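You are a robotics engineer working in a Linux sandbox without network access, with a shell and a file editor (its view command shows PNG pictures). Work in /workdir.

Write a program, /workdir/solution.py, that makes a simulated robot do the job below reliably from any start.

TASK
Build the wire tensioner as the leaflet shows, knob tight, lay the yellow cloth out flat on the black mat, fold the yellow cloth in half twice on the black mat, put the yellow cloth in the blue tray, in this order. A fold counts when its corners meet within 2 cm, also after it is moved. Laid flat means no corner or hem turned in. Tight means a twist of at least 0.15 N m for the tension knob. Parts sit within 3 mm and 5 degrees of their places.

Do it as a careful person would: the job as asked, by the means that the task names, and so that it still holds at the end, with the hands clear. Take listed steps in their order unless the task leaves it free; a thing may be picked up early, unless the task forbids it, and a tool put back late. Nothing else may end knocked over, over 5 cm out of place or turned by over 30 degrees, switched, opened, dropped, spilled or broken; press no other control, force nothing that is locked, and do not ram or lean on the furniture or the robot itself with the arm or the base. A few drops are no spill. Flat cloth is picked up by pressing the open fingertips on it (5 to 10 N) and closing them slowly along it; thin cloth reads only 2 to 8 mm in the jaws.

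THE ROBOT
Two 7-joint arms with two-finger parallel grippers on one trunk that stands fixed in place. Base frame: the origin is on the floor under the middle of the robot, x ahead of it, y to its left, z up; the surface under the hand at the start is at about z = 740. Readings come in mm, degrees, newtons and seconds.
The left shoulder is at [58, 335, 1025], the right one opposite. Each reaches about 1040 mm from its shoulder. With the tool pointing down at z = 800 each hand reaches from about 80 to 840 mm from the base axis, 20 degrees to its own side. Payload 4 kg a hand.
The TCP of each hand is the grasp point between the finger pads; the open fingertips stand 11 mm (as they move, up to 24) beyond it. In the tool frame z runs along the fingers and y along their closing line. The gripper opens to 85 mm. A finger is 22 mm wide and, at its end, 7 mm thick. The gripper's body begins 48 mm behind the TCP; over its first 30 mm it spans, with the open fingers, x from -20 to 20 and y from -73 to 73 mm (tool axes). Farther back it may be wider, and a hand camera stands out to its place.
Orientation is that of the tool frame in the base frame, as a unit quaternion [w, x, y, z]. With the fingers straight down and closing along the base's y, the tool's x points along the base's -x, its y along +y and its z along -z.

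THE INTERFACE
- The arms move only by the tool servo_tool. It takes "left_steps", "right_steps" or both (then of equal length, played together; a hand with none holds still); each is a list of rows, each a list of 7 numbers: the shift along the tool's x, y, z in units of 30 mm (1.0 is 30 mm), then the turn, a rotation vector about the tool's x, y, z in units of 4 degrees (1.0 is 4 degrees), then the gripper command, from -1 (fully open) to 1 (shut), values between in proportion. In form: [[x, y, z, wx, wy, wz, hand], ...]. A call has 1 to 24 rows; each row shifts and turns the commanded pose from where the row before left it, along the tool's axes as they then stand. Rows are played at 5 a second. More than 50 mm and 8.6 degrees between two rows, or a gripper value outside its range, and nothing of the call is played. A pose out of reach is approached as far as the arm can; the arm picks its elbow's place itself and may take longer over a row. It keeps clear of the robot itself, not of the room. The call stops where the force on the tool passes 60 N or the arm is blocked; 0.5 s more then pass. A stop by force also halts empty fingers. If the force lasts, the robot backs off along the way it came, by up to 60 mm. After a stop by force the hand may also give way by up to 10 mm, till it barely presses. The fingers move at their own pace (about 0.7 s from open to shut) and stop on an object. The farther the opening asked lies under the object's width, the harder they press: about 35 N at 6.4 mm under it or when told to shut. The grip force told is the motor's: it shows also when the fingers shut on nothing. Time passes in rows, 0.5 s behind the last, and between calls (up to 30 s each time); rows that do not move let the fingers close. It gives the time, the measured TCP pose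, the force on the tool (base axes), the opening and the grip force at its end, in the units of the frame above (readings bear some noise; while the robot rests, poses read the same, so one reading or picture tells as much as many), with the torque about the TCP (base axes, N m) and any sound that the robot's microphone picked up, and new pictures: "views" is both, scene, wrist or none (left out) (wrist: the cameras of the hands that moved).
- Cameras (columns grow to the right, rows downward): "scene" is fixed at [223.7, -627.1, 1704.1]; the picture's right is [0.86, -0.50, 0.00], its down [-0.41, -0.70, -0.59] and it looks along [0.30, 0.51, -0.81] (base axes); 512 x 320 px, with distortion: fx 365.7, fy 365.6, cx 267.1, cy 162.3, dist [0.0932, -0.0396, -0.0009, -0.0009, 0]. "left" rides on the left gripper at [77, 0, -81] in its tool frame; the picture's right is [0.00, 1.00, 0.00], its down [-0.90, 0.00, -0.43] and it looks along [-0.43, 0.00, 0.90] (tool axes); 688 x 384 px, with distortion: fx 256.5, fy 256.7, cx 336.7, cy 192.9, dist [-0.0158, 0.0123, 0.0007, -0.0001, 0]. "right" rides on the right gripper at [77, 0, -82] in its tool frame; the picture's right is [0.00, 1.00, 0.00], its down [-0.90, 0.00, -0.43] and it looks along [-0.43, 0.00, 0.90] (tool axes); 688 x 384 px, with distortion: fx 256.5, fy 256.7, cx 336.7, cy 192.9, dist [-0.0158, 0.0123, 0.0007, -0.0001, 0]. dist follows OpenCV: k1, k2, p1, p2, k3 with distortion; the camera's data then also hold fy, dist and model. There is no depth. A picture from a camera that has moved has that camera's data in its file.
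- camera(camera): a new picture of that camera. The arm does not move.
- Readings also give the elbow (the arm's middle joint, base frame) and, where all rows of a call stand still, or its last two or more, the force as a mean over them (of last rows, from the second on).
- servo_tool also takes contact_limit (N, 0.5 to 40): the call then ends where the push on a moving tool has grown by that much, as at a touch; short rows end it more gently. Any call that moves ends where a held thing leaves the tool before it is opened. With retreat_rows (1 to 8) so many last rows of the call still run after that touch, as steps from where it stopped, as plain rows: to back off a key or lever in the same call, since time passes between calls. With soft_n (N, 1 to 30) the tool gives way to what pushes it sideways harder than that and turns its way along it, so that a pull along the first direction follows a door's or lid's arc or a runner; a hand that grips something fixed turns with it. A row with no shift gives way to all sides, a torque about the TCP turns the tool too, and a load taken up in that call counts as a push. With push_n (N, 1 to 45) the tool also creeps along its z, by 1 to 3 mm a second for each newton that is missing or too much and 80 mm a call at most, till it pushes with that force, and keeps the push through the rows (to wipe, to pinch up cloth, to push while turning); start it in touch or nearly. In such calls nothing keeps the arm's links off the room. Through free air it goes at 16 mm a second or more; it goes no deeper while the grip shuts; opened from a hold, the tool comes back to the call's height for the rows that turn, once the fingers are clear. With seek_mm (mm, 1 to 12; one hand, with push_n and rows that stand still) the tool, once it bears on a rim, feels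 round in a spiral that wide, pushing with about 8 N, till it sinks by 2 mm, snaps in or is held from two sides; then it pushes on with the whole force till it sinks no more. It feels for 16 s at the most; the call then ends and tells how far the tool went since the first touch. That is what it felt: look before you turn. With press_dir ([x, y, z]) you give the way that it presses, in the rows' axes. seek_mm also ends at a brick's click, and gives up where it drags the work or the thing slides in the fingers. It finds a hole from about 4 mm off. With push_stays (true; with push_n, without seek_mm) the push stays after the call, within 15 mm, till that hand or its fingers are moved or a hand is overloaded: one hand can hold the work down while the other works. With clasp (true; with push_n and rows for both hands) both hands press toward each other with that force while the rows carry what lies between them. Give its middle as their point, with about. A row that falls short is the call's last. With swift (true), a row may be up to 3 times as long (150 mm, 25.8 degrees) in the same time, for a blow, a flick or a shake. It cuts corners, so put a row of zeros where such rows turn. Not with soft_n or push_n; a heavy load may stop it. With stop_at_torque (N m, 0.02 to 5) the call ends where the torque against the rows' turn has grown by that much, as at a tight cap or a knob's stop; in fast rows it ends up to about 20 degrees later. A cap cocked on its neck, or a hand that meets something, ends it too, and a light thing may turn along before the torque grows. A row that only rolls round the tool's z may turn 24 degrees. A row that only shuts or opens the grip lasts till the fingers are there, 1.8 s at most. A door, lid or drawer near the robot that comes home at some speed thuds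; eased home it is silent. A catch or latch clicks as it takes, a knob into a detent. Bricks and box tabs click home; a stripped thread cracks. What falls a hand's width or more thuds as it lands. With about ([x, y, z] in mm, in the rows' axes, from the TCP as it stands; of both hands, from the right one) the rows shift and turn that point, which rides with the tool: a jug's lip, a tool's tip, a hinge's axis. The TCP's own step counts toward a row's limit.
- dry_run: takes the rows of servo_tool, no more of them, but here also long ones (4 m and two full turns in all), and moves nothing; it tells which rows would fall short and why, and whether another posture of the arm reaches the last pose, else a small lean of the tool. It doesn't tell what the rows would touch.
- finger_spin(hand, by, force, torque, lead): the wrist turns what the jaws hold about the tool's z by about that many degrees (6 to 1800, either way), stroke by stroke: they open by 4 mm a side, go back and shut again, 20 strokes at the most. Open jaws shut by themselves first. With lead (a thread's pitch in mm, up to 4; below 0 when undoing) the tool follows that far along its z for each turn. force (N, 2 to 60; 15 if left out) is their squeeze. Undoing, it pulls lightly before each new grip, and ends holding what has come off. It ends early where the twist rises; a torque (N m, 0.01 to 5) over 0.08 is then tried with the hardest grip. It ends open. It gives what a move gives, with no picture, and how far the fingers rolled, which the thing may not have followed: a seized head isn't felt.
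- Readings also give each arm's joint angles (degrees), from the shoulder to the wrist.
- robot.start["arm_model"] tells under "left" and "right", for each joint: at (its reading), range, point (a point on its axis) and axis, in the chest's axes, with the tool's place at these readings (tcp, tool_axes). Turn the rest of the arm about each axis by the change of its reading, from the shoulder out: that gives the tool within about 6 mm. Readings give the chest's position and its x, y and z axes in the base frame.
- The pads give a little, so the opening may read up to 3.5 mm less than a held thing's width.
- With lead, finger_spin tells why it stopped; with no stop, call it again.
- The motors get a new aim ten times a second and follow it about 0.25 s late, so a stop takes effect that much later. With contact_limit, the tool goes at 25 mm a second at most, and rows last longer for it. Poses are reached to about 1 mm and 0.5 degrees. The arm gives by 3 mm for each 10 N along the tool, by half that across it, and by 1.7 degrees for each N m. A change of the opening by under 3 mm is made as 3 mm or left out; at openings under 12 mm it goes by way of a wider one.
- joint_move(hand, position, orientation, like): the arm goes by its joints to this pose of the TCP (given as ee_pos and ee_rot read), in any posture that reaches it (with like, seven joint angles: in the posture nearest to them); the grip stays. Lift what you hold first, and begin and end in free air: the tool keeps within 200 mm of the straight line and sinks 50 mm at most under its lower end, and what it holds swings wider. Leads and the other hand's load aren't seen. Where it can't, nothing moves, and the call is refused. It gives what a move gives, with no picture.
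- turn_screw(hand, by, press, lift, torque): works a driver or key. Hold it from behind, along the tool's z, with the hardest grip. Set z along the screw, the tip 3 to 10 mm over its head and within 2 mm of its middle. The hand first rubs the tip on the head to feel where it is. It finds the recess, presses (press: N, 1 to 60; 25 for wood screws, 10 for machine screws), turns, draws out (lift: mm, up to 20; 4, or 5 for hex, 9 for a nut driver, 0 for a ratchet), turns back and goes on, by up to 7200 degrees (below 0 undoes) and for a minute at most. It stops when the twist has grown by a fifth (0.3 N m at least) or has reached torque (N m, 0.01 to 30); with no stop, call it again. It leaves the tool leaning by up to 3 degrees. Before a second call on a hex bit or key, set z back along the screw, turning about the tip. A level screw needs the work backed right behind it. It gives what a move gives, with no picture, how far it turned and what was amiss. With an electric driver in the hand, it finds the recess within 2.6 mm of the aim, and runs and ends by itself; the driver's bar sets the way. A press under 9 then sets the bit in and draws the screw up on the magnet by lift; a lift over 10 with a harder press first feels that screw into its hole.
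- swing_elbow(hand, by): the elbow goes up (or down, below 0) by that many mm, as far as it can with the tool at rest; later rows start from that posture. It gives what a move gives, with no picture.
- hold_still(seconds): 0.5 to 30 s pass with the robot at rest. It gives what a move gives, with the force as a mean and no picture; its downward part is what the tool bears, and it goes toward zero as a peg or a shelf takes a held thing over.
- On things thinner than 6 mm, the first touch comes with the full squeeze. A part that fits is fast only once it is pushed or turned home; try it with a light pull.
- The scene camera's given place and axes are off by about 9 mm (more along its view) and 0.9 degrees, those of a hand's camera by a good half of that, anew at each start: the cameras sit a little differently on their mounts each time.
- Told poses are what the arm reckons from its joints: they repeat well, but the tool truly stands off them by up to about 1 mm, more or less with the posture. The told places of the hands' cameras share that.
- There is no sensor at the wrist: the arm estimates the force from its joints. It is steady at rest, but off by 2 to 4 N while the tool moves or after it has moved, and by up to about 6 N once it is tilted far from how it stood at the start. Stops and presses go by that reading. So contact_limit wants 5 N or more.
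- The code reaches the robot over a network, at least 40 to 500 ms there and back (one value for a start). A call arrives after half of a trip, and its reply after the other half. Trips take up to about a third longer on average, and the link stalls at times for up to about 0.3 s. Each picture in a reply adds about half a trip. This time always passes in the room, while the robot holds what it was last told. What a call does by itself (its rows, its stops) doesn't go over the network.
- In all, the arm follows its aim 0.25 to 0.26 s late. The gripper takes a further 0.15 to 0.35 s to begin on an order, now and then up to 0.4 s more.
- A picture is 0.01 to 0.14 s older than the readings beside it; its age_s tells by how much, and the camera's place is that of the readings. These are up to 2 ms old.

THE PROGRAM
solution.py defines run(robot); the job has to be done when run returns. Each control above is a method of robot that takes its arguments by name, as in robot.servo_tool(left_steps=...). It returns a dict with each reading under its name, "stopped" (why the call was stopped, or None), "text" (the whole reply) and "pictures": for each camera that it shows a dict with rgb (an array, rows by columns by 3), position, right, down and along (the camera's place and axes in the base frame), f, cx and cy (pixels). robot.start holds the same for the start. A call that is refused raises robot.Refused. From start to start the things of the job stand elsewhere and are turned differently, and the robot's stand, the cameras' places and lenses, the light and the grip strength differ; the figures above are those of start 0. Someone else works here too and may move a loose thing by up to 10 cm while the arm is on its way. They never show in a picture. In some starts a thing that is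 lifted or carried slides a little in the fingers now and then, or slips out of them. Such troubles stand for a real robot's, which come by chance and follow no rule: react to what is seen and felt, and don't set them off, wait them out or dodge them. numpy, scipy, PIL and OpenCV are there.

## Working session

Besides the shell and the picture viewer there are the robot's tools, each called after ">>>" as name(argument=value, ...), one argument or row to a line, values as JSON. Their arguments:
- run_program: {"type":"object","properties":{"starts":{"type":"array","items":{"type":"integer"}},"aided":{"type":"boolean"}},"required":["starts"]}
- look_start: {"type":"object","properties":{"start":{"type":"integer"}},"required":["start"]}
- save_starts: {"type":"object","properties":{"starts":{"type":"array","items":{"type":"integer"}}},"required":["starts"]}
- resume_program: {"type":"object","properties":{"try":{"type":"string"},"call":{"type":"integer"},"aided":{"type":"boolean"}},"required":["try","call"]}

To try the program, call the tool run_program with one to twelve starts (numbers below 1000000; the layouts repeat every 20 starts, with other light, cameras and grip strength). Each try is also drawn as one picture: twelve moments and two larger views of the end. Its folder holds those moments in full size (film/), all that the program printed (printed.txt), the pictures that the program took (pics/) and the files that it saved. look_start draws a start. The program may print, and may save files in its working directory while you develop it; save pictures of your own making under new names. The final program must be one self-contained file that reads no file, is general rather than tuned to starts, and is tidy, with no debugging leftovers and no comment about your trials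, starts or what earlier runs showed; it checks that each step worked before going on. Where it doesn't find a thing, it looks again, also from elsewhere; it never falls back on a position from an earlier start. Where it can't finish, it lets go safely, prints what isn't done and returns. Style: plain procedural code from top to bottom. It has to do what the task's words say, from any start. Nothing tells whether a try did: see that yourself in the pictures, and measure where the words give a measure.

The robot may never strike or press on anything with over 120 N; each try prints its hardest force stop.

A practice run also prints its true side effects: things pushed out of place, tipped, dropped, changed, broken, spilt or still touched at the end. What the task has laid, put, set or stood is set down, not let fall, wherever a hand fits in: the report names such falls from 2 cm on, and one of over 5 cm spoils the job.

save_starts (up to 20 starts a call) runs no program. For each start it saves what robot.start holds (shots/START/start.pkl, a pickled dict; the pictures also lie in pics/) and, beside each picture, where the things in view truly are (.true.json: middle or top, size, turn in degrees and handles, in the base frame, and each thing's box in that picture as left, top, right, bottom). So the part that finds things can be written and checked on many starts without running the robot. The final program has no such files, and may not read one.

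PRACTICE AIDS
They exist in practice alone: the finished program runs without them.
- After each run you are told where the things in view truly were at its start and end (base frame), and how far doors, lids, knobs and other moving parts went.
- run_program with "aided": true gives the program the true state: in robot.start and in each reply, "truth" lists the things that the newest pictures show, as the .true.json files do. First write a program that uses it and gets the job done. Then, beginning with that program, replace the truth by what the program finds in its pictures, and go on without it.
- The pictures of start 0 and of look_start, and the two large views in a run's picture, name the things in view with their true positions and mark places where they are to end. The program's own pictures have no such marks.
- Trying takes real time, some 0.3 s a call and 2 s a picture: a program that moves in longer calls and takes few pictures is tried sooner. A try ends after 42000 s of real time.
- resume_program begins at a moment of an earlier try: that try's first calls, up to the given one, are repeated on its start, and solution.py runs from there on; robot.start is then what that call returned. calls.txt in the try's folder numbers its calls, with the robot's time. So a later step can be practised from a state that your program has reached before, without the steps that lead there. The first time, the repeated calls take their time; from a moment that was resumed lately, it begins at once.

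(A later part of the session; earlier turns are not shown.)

```bash
cd /workdir/dev; cat p6_handling.py
```

```text
# ---------------------------------------------------------------- handling the cloth

PINCH_GAP, PINCH_INSET, PINCH_FORCE = 48.0, 12, 9.0


def pinch_from(place, direction, share=1.0, gap=PINCH_GAP):
    """A pinch with one fingertip at this place and the other a gap away; share is how much of the way the first one sweeps."""
    return {"at": place + gap / 2 * unit(direction), "line": bearing(direction), "gap": gap, "share": share}


def pinch_along_hem(stretch, inward):
    """A pinch that gathers the corner at the start of a stretch of outline along its hem."""
    along = unit(stretch[PINCH_INSET + 48] - stretch[PINCH_INSET])
    return pinch_from(stretch[PINCH_INSET] + 9 * unit(inward - along * (inward @ along)), along)


def pinch_across_tip(outline, index, gap=PINCH_GAP):
    """A pinch that takes a point of the outline from both sides."""
    before, after = outline.take([index - 35, index + 35], 0, mode="wrap")
    across = unit(after - before)
    inward = heading(bearing(across) + 90)
    middle = (before + after) / 2
    middle = middle + max(20 - (middle - outline[index]) @ inward, 0) * inward
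    return pinch_from(middle - gap / 2 * across, across, 0.5, gap)


def room_at(xy, yaw, gap):
    """The least distance from a hand that works on the mat here to the things that stand round it."""
    low, tall = foot_obstacles()
    return room_for_hand(xy, yaw, gap, low + [(world["rims"], 8)], tall + [(world["leaflet"], -35)])


def fit_hand(hand, pinch, turn, goal):
    """The pinch with a yaw at which this hand can make it and then bring it, turned by so much, to the goal; or None."""
    options = []
    for yaw in np.arange(-540, 540, 180) + (pinch["line"] + 90) % 180:
        strain = max(abs(yaw - middle_yaw(hand, pinch["at"])), abs(yaw + turn - middle_yaw(hand, goal)))
        room = room_at(pinch["at"], yaw, pinch["gap"])
        if strain < 163 and room > 4 and reaches(hand, tip_pose(hand, pinch["at"], 0, yaw, level=True)):
            room = min(room, *(room_at(goal + (x, 0), yaw + turn, pinch["gap"]) for x in (-40, 0, 40)))
            options.append((strain + 4 * max(25 - room, 0), yaw))
    return dict(pinch, yaw=min(options)[1]) if options else None


def sweep_jaws(pinches, opening, force):
    """Shut or open the jaws slowly with the fingertips pressed on the cloth, each finger going its share of the way."""
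    steps = {}
    for hand, pinch in pinches.items():
        shares = np.concatenate([np.zeros(3), np.linspace(0, 1, 12), [1]])
        gaps = (pinch["gap"] + 6) * shares if opening else pinch["gap"] * (1 - shares)
        drift = (pinch["share"] - 0.5) * np.sign(heading(pinch["line"]) @ heading(pinch["yaw"] + 90))
        steps[hand + "_steps"] = [[0.0, float(drift * (before - gap) / 30), 0.0, 0.0, 0.0, 0.0, grip_for(gap)]
                                  for before, gap in zip(gaps, gaps[1:])]
        arm[hand]["grip"] = grip_for(gaps[-1])
    if note(bot.servo_tool(**steps, push_n=force))["stopped"]:
        set_jaws({hand: pinch["gap"] * opening for hand, pinch in pinches.items()}, 5)


def fingertips(hand):
    """The place over which the hand's shut fingertips stand."""
    return (arm[hand]["pose"][:3] + tip_reach(0) * axes_of(arm[hand]["pose"])[:, 2])[:2]


def gripping(hands):
    return all(0.6 < arm[hand]["gap"] < 30 for hand in hands)


def hover(pinches, height):
    for hand, pinch in pinches.items():
        arm[hand]["grip"] = grip_for(pinch["gap"])
    poses = {hand: tip_pose(hand, pinch["at"], height, pinch["yaw"], level=True) for hand, pinch in pinches.items()}
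    return cross_over(poses, over_stud(), step=48)


def pinch_up(pinches, above=28):
    """Press the open fingertips on the cloth and shut them along it. Returns whether every hand has hold of it."""
    if not hover(pinches, above):
        log("hover missed", [(arm[h]["pose"], pinches[h]) for h in pinches])
        return False
    follow({hand: [tip_pose(hand, pinch["at"], 1, pinch["yaw"], level=True)] for hand, pinch in pinches.items()}, 5, contact_limit=8)
    sweep_jaws(pinches, False, PINCH_FORCE)
    log("pinched", [(h, arm[h]["gap"], arm[h]["pose"].round()) for h in pinches])
    return gripping(pinches)


def carry(stations, step, holders=None):
    """Take the held cloth through these stations, each a pose for every hand.

    Returns whether the hands, or the holders among them, have come to the last one and still hold it."""
    hands = list(stations[0])
    for attempt in range(5):
        follow({hand: [poses[hand] for poses in stations] for hand in hands}, step)
        misses = [max(miss(hand, poses[hand]) for hand in hands) for poses in stations]
        if misses[-1] < 10 or not gripping(holders or hands):
            break
        log("short", [(stations[-1][h].round(), arm[h]["pose"].round(), arm[h]["joints"].round()) for h in hands], DBG["reply"]["text"].split("time_s")[0][:200])
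        stations = stations[min(np.argmin(misses) + attempt % 2, len(stations) - 1):]
    return gripping(holders or hands) and misses[-1] < 25


def let_go():
    """Set down on the mat whatever the hands still hold, and open them."""
    holders = [hand for hand in HANDS if gripping([hand])]
    if len(holders) == 1 and arm[holders[0]]["pose"][2] > world["mat_z"] + 50:
        hand = holders[0]
        other = HANDS[hand == "left"]
        park(other)
        drape(hand, arm[hand]["pose"][3], arm[hand]["pose"][2] - world["mat_z"])
    elif holders:
        follow({hand: [tip_pose(hand, arm[hand]["pose"], 8, arm[hand]["pose"][3])] for hand in holders}, 20, contact_limit=8)
    set_jaws({hand: 60 for hand in HANDS})


# ---------------------------------------------------------------- laying the cloth out flat

def drape_line(hand):
    """Where this hand ends when it drapes the cloth across the mat, and the direction in which it goes."""
    middle = world["mat"]["middle"]
    return np.array([min(middle[0] + 150, 700), middle[1] + 10 + 130 * SIDE[hand]]), heading(38 * SIDE[hand])


def drape(hand, yaw, length):
    """Let the cloth hang from one hand and trail it out over the mat, so that its lowest corner ends up showing."""
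    end, way = drape_line(hand)
    run = min(length + 110, 500)
    here = arm[hand]["pose"]
    lifted = [tip_pose(hand, here, 150, here[3]), tip_pose(hand, (here[:2] + end - run * way) / 2, length, (here[3] + yaw) / 2)]
    lifted = [pose for pose in lifted if pose[2] > here[2]]
    stations = [(run, length), (run - 45, length - 25), (45, 45), (0, 6)]
    carry([{hand: pose} for pose in lifted + [tip_pose(hand, end - back * way, height, yaw) for back, height in stations]], 35)
    world["last held"] = [end]
    set_jaws({hand: 50})


def heap_in(picture, centre, half):
    """The outline of the heap of cloth in this picture, or None."""
    outline = cloth_in([picture], centre, half, 20)
    return outline if outline is not None and area_of(outline) > 6000 else None


def note_rims(picture):
    """Add the pale or blue things that stand beside the mat to those that the fingers keep off."""
    rgb, valid, origin = top_view(picture, world["mat"]["middle"] + (120, 220), 320, world["table"] + 35, 3.0)
    points = origin + 3.0 * np.argwhere(valid & (rgb[..., 2] > 0.75 * rgb[..., 0] + 10))
    on_table = on_level(picture, project(picture, with_z(points, world["table"] + 35)), world["table"])
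    world["rims"] = np.vstack([world["rims"], points[within_rectangle(on_table, world["mat"]) < -8]])


def find_heap():
    """Look over the table for the cloth. Returns the hand on its side, and its outline."""
    for hand, y in (("left", 340), ("left", 120), ("left", 540), ("right", -150), ("right", -400)):
        xy = np.array([min(world["mat"]["middle"][0], 540), world["mat"]["middle"][1] + y])
        arm[hand]["grip"] = -1.0
        park(HANDS[hand == "left"])
        travel(hand, viewing_pose(xy, world["table"] + 440, 90 * SIDE[hand], 10), over_stud(), step=48, within=15)
        picture = shoot(hand)
        note_rims(picture)
        heap = heap_in(picture, xy + (80, 0), 400)
        if heap is not None:
            return hand, heap
    raise Trouble("the yellow cloth was not found")


def corner_pinch(hand, heap, inset):
    """Look from straight above at the heap's near corner on the mat's side. Returns a pinch on it, or None."""
    which = 0 if hand == "left" else 3
    for _ in range(4):
        corner = corners_of(heap)[which]
        yaw = wrist_yaws(hand, corner, bearing(heap.mean(0) - corner) + 90 * SIDE[hand], 360.0) or [180 * SIDE[hand]]
        travel(hand, viewing_pose(corner, world["table"] + 270, yaw[0], 15), over_stud(), step=48, within=15)
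        heap = heap_in(shoot(hand), corner, 300)
        if heap is None:
            return None
        corners = corners_of(heap)
        if distance(corners[which], corner) < 20:
            inward = unit(corners[which - 2] - corners[which])
            pinch = pinch_from(corners[which] + inset * inward, inward, gap=38)
            return dict(pinch, yaw=yaw[0] + wrap(pinch["line"] + 90 - yaw[0], 180))
    return None


def fetch_cloth():
    """Pinch the heap by a corner and tow it out over the mat, so that the hems beside that corner come to lie straight."""
    for attempt in range(8):
        hand, heap = find_heap()
        pinch = corner_pinch(hand, heap, 20 + 7 * attempt)
        if pinch is None:
            continue
        if pinch_up({hand: pinch}, 60):
            start = pinch["at"]
            end = np.array([min(world["mat"]["middle"][0] + 20, 560), world["mat"]["middle"][1] - 150 * SIDE[hand]])
            turn = wrap(bearing(start - end) - pinch["line"])
            stations = ((0, 60), (0.12, 130), (0.55, 130), (0.9, 40), (1, 6))
            if carry([{hand: tip_pose(hand, start + share * (end - start), height, pinch["yaw"] + min(2 * share, 1) * turn)}
                      for share, height in stations], 25):
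                set_jaws({hand: 50})
                return
        let_go()
    raise Trouble("the yellow cloth could not be picked up")


def cloth_middle(depth, width, way):
    """Where the middle of a cloth this deep and wide should lie: on the mat, with room ahead of the hem that is held."""
    mat = world["mat"]
    play = np.maximum((mat["sides"] - (depth, width)) / 2 - 16, 0)
    wanted = (min(mat["middle"][0] + way * (150 - depth / 2), 560), max(mat["middle"][1] + 15, 30))
    return np.clip(wanted, mat["middle"] - play, mat["middle"] + play)


def plan_spread(pinches, inward, depth, ridges=False):
    """Share two pinches out between the hands, so that the cloth, which lies inward of them, can be laid along x; or None.

    With ridges, the pinches gather the cloth along the direction in which it is laid."""
    for first, second in sorted((pinches, pinches[::-1]), key=lambda pair: -pair[0]["at"][1]):
        turn = wrap(90 - bearing(first["at"] - second["at"]))
        way = -np.sign(heading(bearing(inward) + turn)[0])
        middle = cloth_middle(depth, LONG_SIDE + SHORT_SIDE - depth, way) if depth >= SHORT_SIDE else cloth_middle(360, 400, 0)
        fitted = {hand: fit_hand(hand, pinch, turn, middle + (way * (depth / 2 - 30), 150 * SIDE[hand]))
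                  for hand, pinch in zip(HANDS, (first, second))}
        if abs(turn) < 115 and all(fitted.values()):
            return {"pinches": fitted, "turn": turn, "way": way, "middle": middle, "depth": depth, "ridges": ridges}
    return None


def pair_poses(middle, half, turn, height, yaws, level=False, lean=(0.0, 0.0)):
    """Poses for both hands, half this far to either side of a middle; unturned, the left one lies toward +y."""
    return {hand: tip_pose(hand, middle + half * heading(turn + 90 * SIDE[hand]), height, yaws[hand] + turn, level, lean) for hand in HANDS}


def held_pair():
    """The middle between both hands' fingertips, half their distance, how far the pair is turned, and their yaws if it were not."""
    left, right = map(fingertips, HANDS)
    turn = wrap(bearing(left - right) - 90)
    return (left + right) / 2, distance(left, right) / 2, turn, {hand: arm[hand]["pose"][3] - turn for hand in HANDS}


def lift_pair(goal, goal_turn, height, taut):
    """Raise the cloth between both hands and bring it, hanging free, over the goal. Returns whether they still hold it.

    If it slips from one hand before it has left the mat, the other lays it back."""
    middle, half, turn, yaws = held_pair()
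    via = (middle + world["mat"]["middle"]) / 2 if distance(middle, goal) > 150 else middle
    count, lying = int(abs(goal_turn - turn) // 25) + 1, pair_poses(middle, half, turn, 6, yaws)
    half += taut
    stations = [pair_poses((middle + via) / 2, half, turn, 0.45 * height, yaws), pair_poses(via, half, turn, height, yaws)]
    for share in np.arange(1, count + 1) / count:
        stations.append(pair_poses(via + share * (goal - via), half, turn + share * (goal_turn - turn), height, yaws))
    if carry(stations, 35):
        return True
    if arm["left"]["pose"][2] < world["mat_z"] + 0.85 * height:
        follow({hand: [lying[hand]] for hand in HANDS}, 25)
    return False


def draw_taut(height, longest):
    """Draw the hands apart, at most this far, till the cloth pulls. Returns half the distance at which it is just taut."""
    middle, half, turn, yaws = held_pair()
    if 2 * half < longest:
        follow({hand: [pose] for hand, pose in pair_poses(middle, longest / 2, turn, height, yaws).items()}, 4, contact_limit=5)
    log("taut", round(half), round(held_pair()[1]), round(longest / 2), [(arm[h]["force"][1], arm[h]["gap"]) for h in HANDS])
    return max(held_pair()[1] - 8, half)


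def spread(job):
    """Lift the cloth by two pinches, touch it down on a shallow slope and trail it out over the mat.

    Returns whether it was held by the ends of a diagonal."""
    pinches, depth, ridges, forward = job["pinches"], job["depth"], job["ridges"], np.array([job["way"], 0.0])
    limit = 175 if job["way"] > 0 else world["mat"]["middle"][0] + 222
    start = job["middle"] - min(job["way"] * (job["middle"][0] - limit), depth / 2 + 110) * forward
    hanging = depth - PINCH_GAP - 7 if ridges else min(depth + 31, LONG_SIDE - 9)
    taut = np.clip((LONG_SIDE + SHORT_SIDE - depth - 14 - distance(*(pinch["at"] for pinch in pinches.values()))) / 2, 0, 20)
    if not (pinch_up(pinches) and lift_pair(start, 0, hanging + 16, taut if ridges else 0)):
        let_go()
        return False
    _, half, _, yaws = held_pair()
    if ridges:
        yaws = {hand: yaw + wrap(90 - yaw, 180) for hand, yaw in yaws.items()}
    else:
        beyond = sum(PINCH_INSET + PINCH_GAP if pinch["share"] == 1 else 22 for pinch in pinches.values())
        half = draw_taut(hanging + 16, np.hypot(LONG_SIDE, SHORT_SIDE) - beyond - 30)
        depth = 240 if 2 * half + beyond > 385 else LONG_SIDE if 2 * half + beyond < 318 else SHORT_SIDE
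        hanging = depth - 9
        log("span", round(2 * half + beyond), job["depth"], depth)
    end = job["middle"] + (hanging - depth / 2) * forward
    while half > 80 and min(room_at(end - back * forward + (0, SIDE[hand] * half), yaws[hand], PINCH_GAP)
                            for hand in HANDS for back in (0, 50)) < 6:
        half -= 10

    def poses(stations):
        return [pair_poses(end - back * forward, half, 0, height, yaws, height < 50, lean_toward(forward, lean))
                for back, height, lean in stations]

    run = distance(start, end)
    trailing = poses([(run, hanging + 16, 0), (0.9 * hanging + 0.1 * run, hanging - 14, 0), (55, 45, 0), (0, 28, 0)])
    landing = poses([(0, 24, 25), (4, 7, 25), (7, 5, 12), (7, 4, 0)] if ridges else [(-4, 3, 0)])
    if not (carry(trailing, 25) and carry(landing, 8)):
        let_go()
        return False
    sweep_jaws(pinches, True, 3)
    world["last held"] = [end + (depth - hanging) * forward + (0, SIDE[hand] * half) for hand in HANDS]
    return depth < SHORT_SIDE


def press_and_draw(spots, shifts):
    """Press each hand's shut fingers on a spot of the cloth and draw it along the mat."""
    pinches = {hand: fit_hand(hand, {"at": spots[hand], "line": bearing(shifts[hand]), "gap": 0}, 0, spots[hand] + shifts[hand])
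               for hand in HANDS}
    if all(pinches.values()) and hover(pinches, 28):
        follow({hand: [tip_pose(hand, spots[hand], 1, pinches[hand]["yaw"], level=True)] for hand in HANDS}, 5, contact_limit=8)
        paths = {hand: [arm[hand]["pose"]] * 3 + [arm[hand]["pose"] + np.pad(shifts[hand], (0, 4))] for hand in HANDS}
        follow(paths, 4, push_n=6)
    else: log("hover missed in draw", pinches)


def pull_hem(outline, far):
    """Press the shut fingers on both corners of the far or the near hem and draw the slack out of the cloth."""
    corners = corners_of(outline)
    ends = corners[[2, 1]] if far else corners[[3, 0]]
    across = unit(ends[0] - ends[1])
    outward = heading(bearing(across) + (-90 if far else 90))
    lacking = np.maximum(np.tile(full_sides(outline), 2) - sides_of(outline) - 4, 0)
    room = world["mat"]["sides"][0] / 2 - ((ends - world["mat"]["middle"]) @ outward).max()
    overhang = max(8 - within_rectangle(corners[[3, 0]] if far else corners[[2, 1]], world["mat"]).min(), 0)
    pull = np.clip(lacking[::2].max() + 25 + overhang, 8, max(room - 10, 8)) * outward
    widen = min(lacking[1 if far else 3] / 2 + 2, 15) * across
    spots = {hand: end - 11 * outward - 14 * SIDE[hand] * across for hand, end in zip(HANDS, ends)}
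    press_and_draw(spots, {hand: pull + SIDE[hand] * widen for hand in HANDS})


def just_held(tip):
    return any(distance(tip["at"], place) < 75 for place in world["last held"])


def hem_spread(outline, tips):
    """The spread by the stretch of outline that looks most like a whole hem, or None."""
    jobs = []
    wide_open = area_of(outline) > 0.7 * LONG_SIDE * SHORT_SIDE
    for first in tips:
        for last in tips:
            stretch = stretch_of(outline, first, last)
            chord = distance(first["at"], last["at"])
            if not (170 < chord < LONG_SIDE + 15 and len(stretch) < min(1.6 * chord, LONG_SIDE + 40)):
                continue
            inward = inward_of(stretch)
            length = min((LONG_SIDE, SHORT_SIDE), key=lambda side: abs(side - len(stretch) + 3))
            bulge = -((stretch - stretch[0]) @ inward).min()
            score = 1 / (1 + ((length - len(stretch)) / 50) ** 2 + (bulge / 25) ** 2)
            ridges = wide_open and chord > length - 45 and all(65 < tip["angle"] < 115 and tip["blunt"] < 10 for tip in (first, last))
            pinches = []
            for tip, way in ((first, 1), (last, -1)):
                score *= np.sqrt(tip["score"]) * (0.65 if just_held(tip) else 1.0)
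                hem, side = (outline.take(tip["index"] + sense * np.arange(70), 0, mode="wrap") for sense in (way, -way))
                if ridges:
                    pinches.append(pinch_along_hem(side, hem[-1] - hem[0]))
                elif distance(hem[60], side[60]) < 62:
                    pinches.append(pinch_across_tip(outline, tip["index"]))
                else:
                    pinches.append(pinch_along_hem(hem, inward))
            job = plan_spread(pinches, inward, LONG_SIDE + SHORT_SIDE - length, ridges)
            if job:
                jobs.append(dict(job, score=score * (1 - abs(job["turn"]) / 1000)))
    return max(jobs, key=lambda job: job["score"], default=None)


def diagonal_spread(outline):
    """The spread by the two ends of the cloth if it lies stretched out from corner to corner, or None."""
    apart = np.linalg.norm(outline[::3, None] - outline[None, ::3], axis=-1)
    ends = 3 * np.array(np.unravel_index(apart.argmax(), apart.shape))
    if apart.max() < 365:
        return None
    across = heading(bearing(outline[ends[0]] - outline[ends[1]]) + 90)
    pinches = [pinch_across_tip(outline, end) for end in ends]
    return plan_spread(pinches, across * -np.sign(across[0]), 240) or plan_spread(pinches, across * np.sign(across[0]), 240)


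def drape_by_tip(outline, tips, skip):
    """Drape the cloth from one of its tips, the most corner-like but for so many. Returns whether a hand could get at one."""
    tips = [tip for tip in tips if not just_held(tip)] or tips
    tips = sorted(tips, key=lambda tip: -tip["score"])
    for tip in tips[skip % len(tips):] + tips if tips else []:
        for hand in HANDS:
            end, way = drape_line(hand)
            turn = wrap(bearing(-way) - bearing(tip["inward"]))
            pinch = fit_hand(hand, pinch_across_tip(outline, tip["index"]), turn, end)
            if pinch:
                park(HANDS[hand == "left"])
                if pinch_up({hand: pinch}):
                    drape(hand, pinch["yaw"] + turn, 440)
                else:
                    let_go()
                return True
    return False


def lay_flat():
    """Work the cloth open on the mat till it lies flat. Returns its outline.

    Draped from a corner it shows the opposite one; spread by both it is a triangle; spread by a hem it opens."""
    best_share, stalls, drapes, triangle, pulls = 0.0, 0, 0, False, []
    for _ in range(ROUNDS):
        outline = look_at_mat()
        tlog("VIEW")
        if outline is None or np.mean(within_rectangle(outline, world["mat"]) > -25) < 0.5:
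            fetch_cloth()
            continue
        share = area_of(outline) / LONG_SIDE / SHORT_SIDE
        if share > 0.8: log("true", *flatness())
        if share > 0.8 and lies_flat(outline) and on_mat(outline):
            return outline
        if share > 0.8 and pulls and corners_show(outline, 9):
            log("pull", pulls)
            pull_hem(outline, pulls.pop())
            continue
        stalls = 0 if share > best_share + 0.02 else stalls + 1
        best_share = max(best_share, share)
        tips = tips_of(outline)
        hem = hem_spread(outline, tips)
        diagonal = None if triangle or share > 0.6 else diagonal_spread(outline)
        least = 0.03 if triangle or share > 0.6 else 0.6 if diagonal else 0.4
        job = hem if hem and hem["score"] > least else diagonal
        log("choice", round(share, 2), stalls, hem and round(hem["score"], 2), bool(diagonal), job and (job is hem, round(job["turn"]), job["way"], job["depth"], job["ridges"]))
        if job and stalls < (8 if share > 0.8 else 3):
            triangle, pulls = spread(job), [job["way"] < 0, job["way"] > 0]
            continue
        if not drape_by_tip(outline, tips, drapes // 3):
            fetch_cloth()
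        best_share, stalls, drapes, triangle, pulls = 0.0, 0, drapes + 1, False, []
    raise Trouble("the cloth does not lie flat")
```

```bash
cd /workdir/dev; cat dbg.py cl.py c33.py c22.py c34.py mk.sh go.sh lg.sh
```

```text
# ---------------------------------------------------------------- dev only
import pickle, time
np.set_printoptions(precision=1, suppress=True, linewidth=200)
DBG = {"n": 0, "truth": {}, "t0": time.time(), "time": 0}
_note = note
def note(reply):
    DBG["time"] = reply.get("time_s", DBG["time"]); DBG["reply"] = reply
    odd = [k + ":" + str(v) for k, v in reply.items() if "sound" in k or "hear" in k]
    if reply.get("stopped") and "torque grew" not in reply["stopped"] and "force on the tool changed" not in reply["stopped"]: odd.append(reply["stopped"])
    if odd: log("!!", *odd)
    return _note(reply)
def truth_of(reply):
    t = reply.get("truth") or []
    if isinstance(t, dict): t = t["things"]
    T = {}
    for x in t: T.setdefault(x["name"], []).append(x)
    DBG["truth"].update(T)
    return T
_shoot = shoot
class _Tap:
    def __init__(s, r): s.r = r; s.Refused = r.Refused; s.start = r.start
    def __getattr__(s, k): return getattr(s.r, k)
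    def camera(s, camera):
        DBG["cam"] = s.r.camera(camera=camera); return DBG["cam"]
def begin(robot):
    global bot
    bot = _Tap(robot); note(robot.start)
    if "left" in robot.start.get("pictures", {}) and "right" in robot.start["pictures"]: note_cameras(robot.start)
def shoot(hand, tag=""):
    picture = _shoot(hand); reply = DBG["cam"]
    import inspect
    DBG["n"] += 1
    name = "s%03d_%s_%s" % (DBG["n"], hand[0], tag or inspect.stack()[1].function)
    T = truth_of(reply)
    meta = {k: v for k, v in picture.items() if k != "rgb"}
    pickle.dump({"pic": meta, "truth": T, "arm": arm, "world": world, "time": DBG["time"]}, open(name + ".pkl", "wb"))
    cv2.imwrite(name + ".png", picture["rgb"][..., ::-1])
    return picture
def log(*a):
    with open("log.txt", "a") as f: print("[%.0f|%.0f|s%d]" % (DBG["time"], time.time() - DBG["t0"], DBG["n"]), *a, file=f)
def tcloth():
    c = DBG["truth"].get("yellow cloth", [None])[0]
    return c and (np.array(c["own_corners"]), c["lies_open"], c["top_z"])
def variant(robot):
    return int(abs(robot.start["left_ee_pos"][0] * 10 + robot.start["right_ee_pos"][1] * 10))
def tlog(tag):
    c = tcloth()
    if c: log(tag, c[0].round().astype(int).tolist(), c[1], c[2], [round(arm[h]["gap"], 1) for h in HANDS])
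def peek(tag, cam="scene"):
    r = bot.camera(camera=cam); truth_of(r); DBG["n"] += 1
    cv2.imwrite("s%03d_%s_%s.png" % (DBG["n"], cam[0], tag), r["pictures"][cam]["rgb"][..., ::-1]); tlog(tag)
def apart():
    c = tcloth()[0]; d = lambda i, j: round(float(np.linalg.norm(c[i] - c[j])))
    return {"03": d(0, 3), "12": d(1, 2), "01": d(0, 1), "max": max(d(i, j) for i in range(4) for j in range(i))}
ROUNDS, FOLD_INSET, FORCE, CARRY = 14, 12, True, 0
def tsee(tag, cam="right"):
    truth_of(bot.camera(camera=cam)); tlog(tag)
def flatness():
    c, share, top = tcloth(); s = np.linalg.norm(np.roll(c, -1, 0) - c, axis=1)
    return "open %.2f top %.0f short" % (share, top - 742), (np.array([300, 340, 300, 340]) - s).round().astype(int).tolist()
def both(tag):
    for hand in HANDS: shoot(hand, tag)
def tshear():
    c = tcloth()[0][:, :2]; q = c - c.mean(0); c = c[[int(np.argmax(q @ k)) for k in ((-1, -1), (1, -1), (1, 1), (-1, 1))]]
    return shear_of(np.roll(c, int(distance(c[0], c[1]) > distance(c[1], c[2])), 0))
def closeups(hand, corner, out, tag):
    arm[hand]["grip"] = -1.0
    for off, h, back, turn in ((10, 185, 25, 0), (95, 170, 50, 0)):
        yaw = wrist_yaws(hand, corner, out + turn, 360.0)
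        if not yaw: log("no yaw"); continue
        travel(hand, viewing_pose(corner + off * heading(out + turn), world["table"] + h + 40, yaw[0], back), over_stud(), step=48, within=15); shoot(hand, tag)

LAND, PAT = (34, 34), 14
LIFT = {2: {"inset": 12, "depth": 22, "height": 105, "shift": 23, "top": 105, "entry": 28, "under": 24, "along": 22},
        4: {"inset": 48, "depth": 42, "height": 68, "shift": 24, "top": 82, "entry": 46, "under": 37, "along": 28}}
def tlayers(tag, cam):
    if cam: shoot(cam, tag)
    if not tcloth(): return
    c = tcloth()[0]
    if "order" not in DBG: return tlog(tag)
    c = c[DBG["order"]]; far = heading(DBG["far"]); R = np.array([[*far, 0], [far[1], -far[0], 0], [0, 0, 1]]); f = lambda v: (v @ R.T).round().astype(int).tolist()
    h = DBG.get("holder", "left"); tip = arm[h]["pose"][:3] + 24.3 * axes_of(arm[h]["pose"])[:, 2]
    log(tag, c[0].round().astype(int).tolist(), f(c[1:] - c[0]), "tip", f(c[2:] - tip), "max", apart()["max"], "open", tcloth()[1], "top", tcloth()[2], "gap", [round(arm[h]["gap"], 1) for h in HANDS])
def name_layers(outline):
    c = tcloth()[0]; o = np.argsort(c[:, 1]); a, b = sorted(o[:2], key=lambda i: c[i, 2])
    near = lambda i: min(o[2:], key=lambda j: (abs(i - j) == 2))
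    DBG["order"] = [a, b, near(b), near(a)]; k = corners_of(outline); DBG["far"] = bearing(k[1] - k[0]); DBG["holder"] = "left"
def tray_job(outline):
    DBG["holder"] = "right"
    for _ in range(2):
        if put_in_tray(outline): break
        log("FAIL tray"); let_go(); outline = look_at_mat(); tlayers("AGAIN", None)
        if not is_folded(outline, (150, 166), (20, 22)): return
    else: return
    tray, picture = find_tray(); outline = cloth_in([picture], tray["middle"], 200, 4); tlayers("TRAY", None); is_folded(outline, (150, 166), (20, 22))
    log("inside", round(within_rectangle(outline, tray).min()))
    pat_corners(outline); find_tray(); tlayers("END", None)
def fold_job(outline):
    name_layers(outline); tlayers("FOLD1", None)
    if not second_fold(outline): return log("FAIL fold2")
    outline = look_at_mat(); tlayers("FOLD2", None); ok = is_folded(outline, (150, 166), (20, 22)); log("CHECK2", ok, apart()["max"])
    tray_job(outline)
def run(robot):
    restore(robot); exec(V, globals())
    fold_job(cloth_in([shoot(h) for h in HANDS], world["mat"]["middle"], 330))
def rel():
    c = tcloth()[0]; order = np.argsort(c[:, 2]); return (c[order] - c[order[0]]).round().astype(int).tolist()
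def stack(outline, tag):
    c = corners_of(outline); park("left"); closeups("right", c[1], bearing(c[1] - c[3]) - 25, tag)
def cloth_job():
    outline = lay_flat(); log("FLAT"); outline = square_up(outline); log("FLAT", lies_flat(outline))
    if not first_fold(outline): return log("FAIL fold1")
    outline = look_at_mat(); tlog("FOLD1"); ok = is_folded(outline, (150, 340), (9, 16)); log("CHECK1", ok)
    if area_of(outline) > 0.62 * 340 * 300: return
    if not second_fold(outline): return log("FAIL fold2")
    outline = look_at_mat(); tlog("FOLD2"); ok = is_folded(outline, (150, 163), (14, 12)); log("CHECK2", ok, apart()["max"])
    stack(outline, "stack")
    c = corners_of(outline); mid = world["mat"]["middle"]; end = np.array([c[:, 0].mean(), mid[1] + 110])
    travel("right", viewing_pose(c[:2].mean(0) + (0, -90), world["table"] + 300, -90, 55), over_stud(), step=48, within=15)
    if not move_packet(outline, end, heading(90), ((250, 152, 0), (165, 122, 12), (65, 45, 25), (30, 18, 25), (0, 7, 25))): return log("FAIL relay")
    outline = look_at_mat(); tlog("RELAID"); ok = is_folded(outline, (150, 163), (14, 12)); log("CHECK3", ok, apart()["max"])
    stack(outline, "stack")
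    if not put_in_tray(outline): return log("FAIL tray")
    find_tray(); tlog("TRAY"); log("END", apart()["max"])
def run(robot):
    global ROUNDS, FACE_DEPTH, LAND, CREASE_DEPTH
    v = variant(robot)
    ROUNDS, (FACE_DEPTH, LAND), CREASE_DEPTH = 12, ((28, -12), (19, -12), (22, -30))[v % 3], (22, 30)[v // 3 % 2]
    begin(robot); log("DONE variant", FACE_DEPTH, LAND, CREASE_DEPTH); survey(); search_table(False); park("right")
    try:
        fetch_cloth(); cloth_job()
    except Trouble as e: log("TROUBLE", e)
    let_go(); park("left"); park("right")
def name_packet(outline):
    c = tcloth()[0]; DBG["order"] = [1, 0, 3, 2]; k = corners_of(outline); DBG["far"] = bearing(k[1] - k[0]); DBG["holder"] = "left"
def tip_pinch(c, k, depth, near_yaw):
    inward = unit(c[k - 2] - c[k])
    return {"at": c[k] + depth * inward, "line": bearing(inward) + 90, "gap": 82, "share": 0.5, "yaw": near_yaw + wrap(bearing(inward) - near_yaw, 180)}, inward
def watch(spot, off=(60, -230)):
    arm["right"]["grip"] = -1.0
    travel("right", viewing_pose(spot + off, world["table"] + 230, bearing(off), 55), over_stud(), step=48, within=15)
def carry_h(outline, k=2, depth=30, lift=((-10, 50), (-30, 150), (-60, 235)), lay=((170, 240), (150, 180), (70, 95), (20, 35), (0, 4)), lean=0):
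    c = corners_of(outline); park("right"); tray, _ = find_tray()
    pinch, inward = tip_pinch(c, k, depth, 225); spot, yaw = pinch["at"], pinch["yaw"]
    watch(c[1], (20, -130))
    pinch_up({"left": pinch}); tlayers("pinch", "right")
    way = heading(45 + tray["yaw"]); end = tray["middle"] + 70 * way; last = yaw + wrap(bearing(-way) - bearing(inward)); L = lean_toward(heading(bearing(way) - 90), lean)
    for on, h in lift:
        carry([{"left": tip_pose("left", spot + on * inward, h, yaw, lean=L)}], 15); tlayers("lift%d" % h, "right")
    for n, (back, h) in enumerate(lay):
        carry([{"left": tip_pose("left", end - back * way, h, last, lean=L * (h > 10))}], 20)
        if n == 0: watch(tray["middle"], (40, -290))
        tlayers("lay%d" % h, "right")
    set_jaws({"left": 60}, 8); tlayers("open", "right"); park("right")
    find_tray(); tlayers("END", None)
def arch(outline, depth=30, gaps=(55, 40, 25), lift=(40, 100), back=(40, 80)):
    c = corners_of(outline); park("right")
    pinch, inward = tip_pinch(c, 1, depth, 140); spot, yaw = pinch["at"], pinch["yaw"] + 180 * (pinch["yaw"] < 200) * 0
    hover({"left": pinch}, 28)
    arm["right"]["grip"] = -1.0
    log(travel("right", viewing_pose(c[1] + (0, -175), world["table"] + 190, -90, 62), over_stud(), step=48, within=15), arm["right"]["pose"])
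    lower("left", tip_pose("left", spot, -4, yaw, level=True), 5, 8); tlayers("down", "left")
    last = 82
    for gap in gaps:
        set_jaws({"left": gap}, max(3, int((last - gap) / 6)), push_n=4); last = gap
        tlayers("gap%d" % gap, "left"); shoot("right", "gap%d" % gap)
    low = arm["left"]["pose"].copy()
    for h in lift:
        go("left", tip_pose("left", spot + 0.3 * h * inward, h, yaw), step=8); tlayers("lift%d" % h, "left"); shoot("right", "lift")
    go("left", low + (0, 0, 3, 0, 0, 0), step=8)
    for gap in back:
        set_jaws({"left": gap}, 5); tlayers("back%d" % gap, "left")
    shoot("right", "back")
def edge2(hand, edge, inward, yaw, depth, clear, thick, force):
    spot, first = edge + depth * inward, depth + clear
    def pose_for(gap, height=0):
        return finger_pose(spot, height, gap, yaw, lean_toward(inward, min(np.degrees(thick / (gap + 7)), 10)), inward)
    arm[hand]["grip"] = grip_for(first)
    travel(hand, pose_for(first, 40), over_stud(), step=48)
    lower(hand, pose_for(first, 2), 5, 8); log("touch", arm[hand]["pose"][2] - pose_for(first)[2], arm[hand]["force"], arm[hand]["torque"])
    gaps = [first] * 4 + list(np.linspace(first, 0, 16)) + [0]
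    rows = [row_between(pose_for(a), pose_for(b), grip_for(b)) for a, b in zip(gaps, gaps[1:])]
    arm[hand]["grip"] = 1.0
    note(bot.servo_tool(**{hand + "_steps": rows}, push_n=force)); log("swept", arm[hand]["pose"][2] - pose_for(0)[2])
def lifter(outline, inset=42, depth=45, clear=20, thick=3.5, force=10):
    c = corners_of(outline); free, creased = c[1], c[0]; far = unit(free - creased); inward, yaw = heading(bearing(far) + 90), bearing(far) + 90
    edge, shift = creased + inset * inward, 45 * far + 22 * inward
    arm["right"]["grip"] = -1.0
    travel("right", viewing_pose((free + creased) / 2 - 200 * inward, world["table"] + 200, bearing(-inward), 62), over_stud(), step=48, within=15); tlayers("before", "right")
    edge2("left", edge, far, yaw, depth, clear, thick, force); tlayers("edge", "right")
    carry([{"left": tip_pose("left", edge + shift + (depth - 32) * far, 105 - 0.5 * (depth - 32), yaw, lean=lean_toward(far, 22) + lean_toward(inward, -20))}], 12); tlayers("raised", "right")
def arch2(outline, inset=45, depth=64, first=82, thick=3.5, force=7, stops=(56, 46, 36, 24, 60)):
    c = corners_of(outline); free, creased = c[1], c[0]; far = unit(free - creased); inward, yaw = heading(bearing(far) + 90), bearing(far) + 270
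    spot = creased + inset * inward + depth * far; hand = "left"
    arm["right"]["grip"] = -1.0
    travel("right", viewing_pose((free + creased) / 2 - 215 * inward, world["table"] + 160, bearing(-inward), 75), over_stud(), step=48, within=15); tlayers("before", "right")
    def pose_for(gap, height=0):
        return finger_pose(spot, height, gap, yaw, lean_toward(far, min(np.degrees(thick / (gap + 7)), 10)), far)
    arm[hand]["grip"] = grip_for(first)
    travel(hand, pose_for(first, 40), over_stud(), step=48)
    lower(hand, pose_for(first, 2), 5, 8)
    for stop in stops:
        gaps = [first] * 3 + list(np.linspace(first, stop, 2 + abs(first - stop) // 4)) + [stop]
        rows = [row_between(pose_for(a), pose_for(b), grip_for(b)) for a, b in zip(gaps, gaps[1:])]
        arm[hand]["grip"] = grip_for(stop); first = stop
        note(bot.servo_tool(**{hand + "_steps": rows}, push_n=force)); tlayers("gap%d" % stop, "right")
def grip4(outline):
    c = corners_of(outline); DBG["holder"] = "right"; log(take_corner("right", c[1], c[0], 4))
def run(robot):
    restore(robot); log("V", V)
    outline = cloth_in([shoot(h) for h in HANDS], world["mat"]["middle"], 330); name_packet(outline); tlayers("start", None)
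    exec(V)
#!/bin/bash
cd /workdir/dev; cat p[0-9]*.py dbg.py "$@" > ../solution.py; python3 -m py_compile ../solution.py; date
#!/bin/bash
# go.sh cN.py 'python line'
cd /workdir/dev; echo "$2" > v.py; ./mk.sh cl.py state.py $1 v.py
#!/bin/bash
sed 's/np.float64//g; s/np.True_/T/g; s/array//g; s/\(\.[0-9][0-9]\)[0-9]*/\1/g; s/the force on the tool changed.*got/TOUCH/; s/  */ /g' /workdir/runs/$1/log.txt | cut -c1-${2:-400}
```

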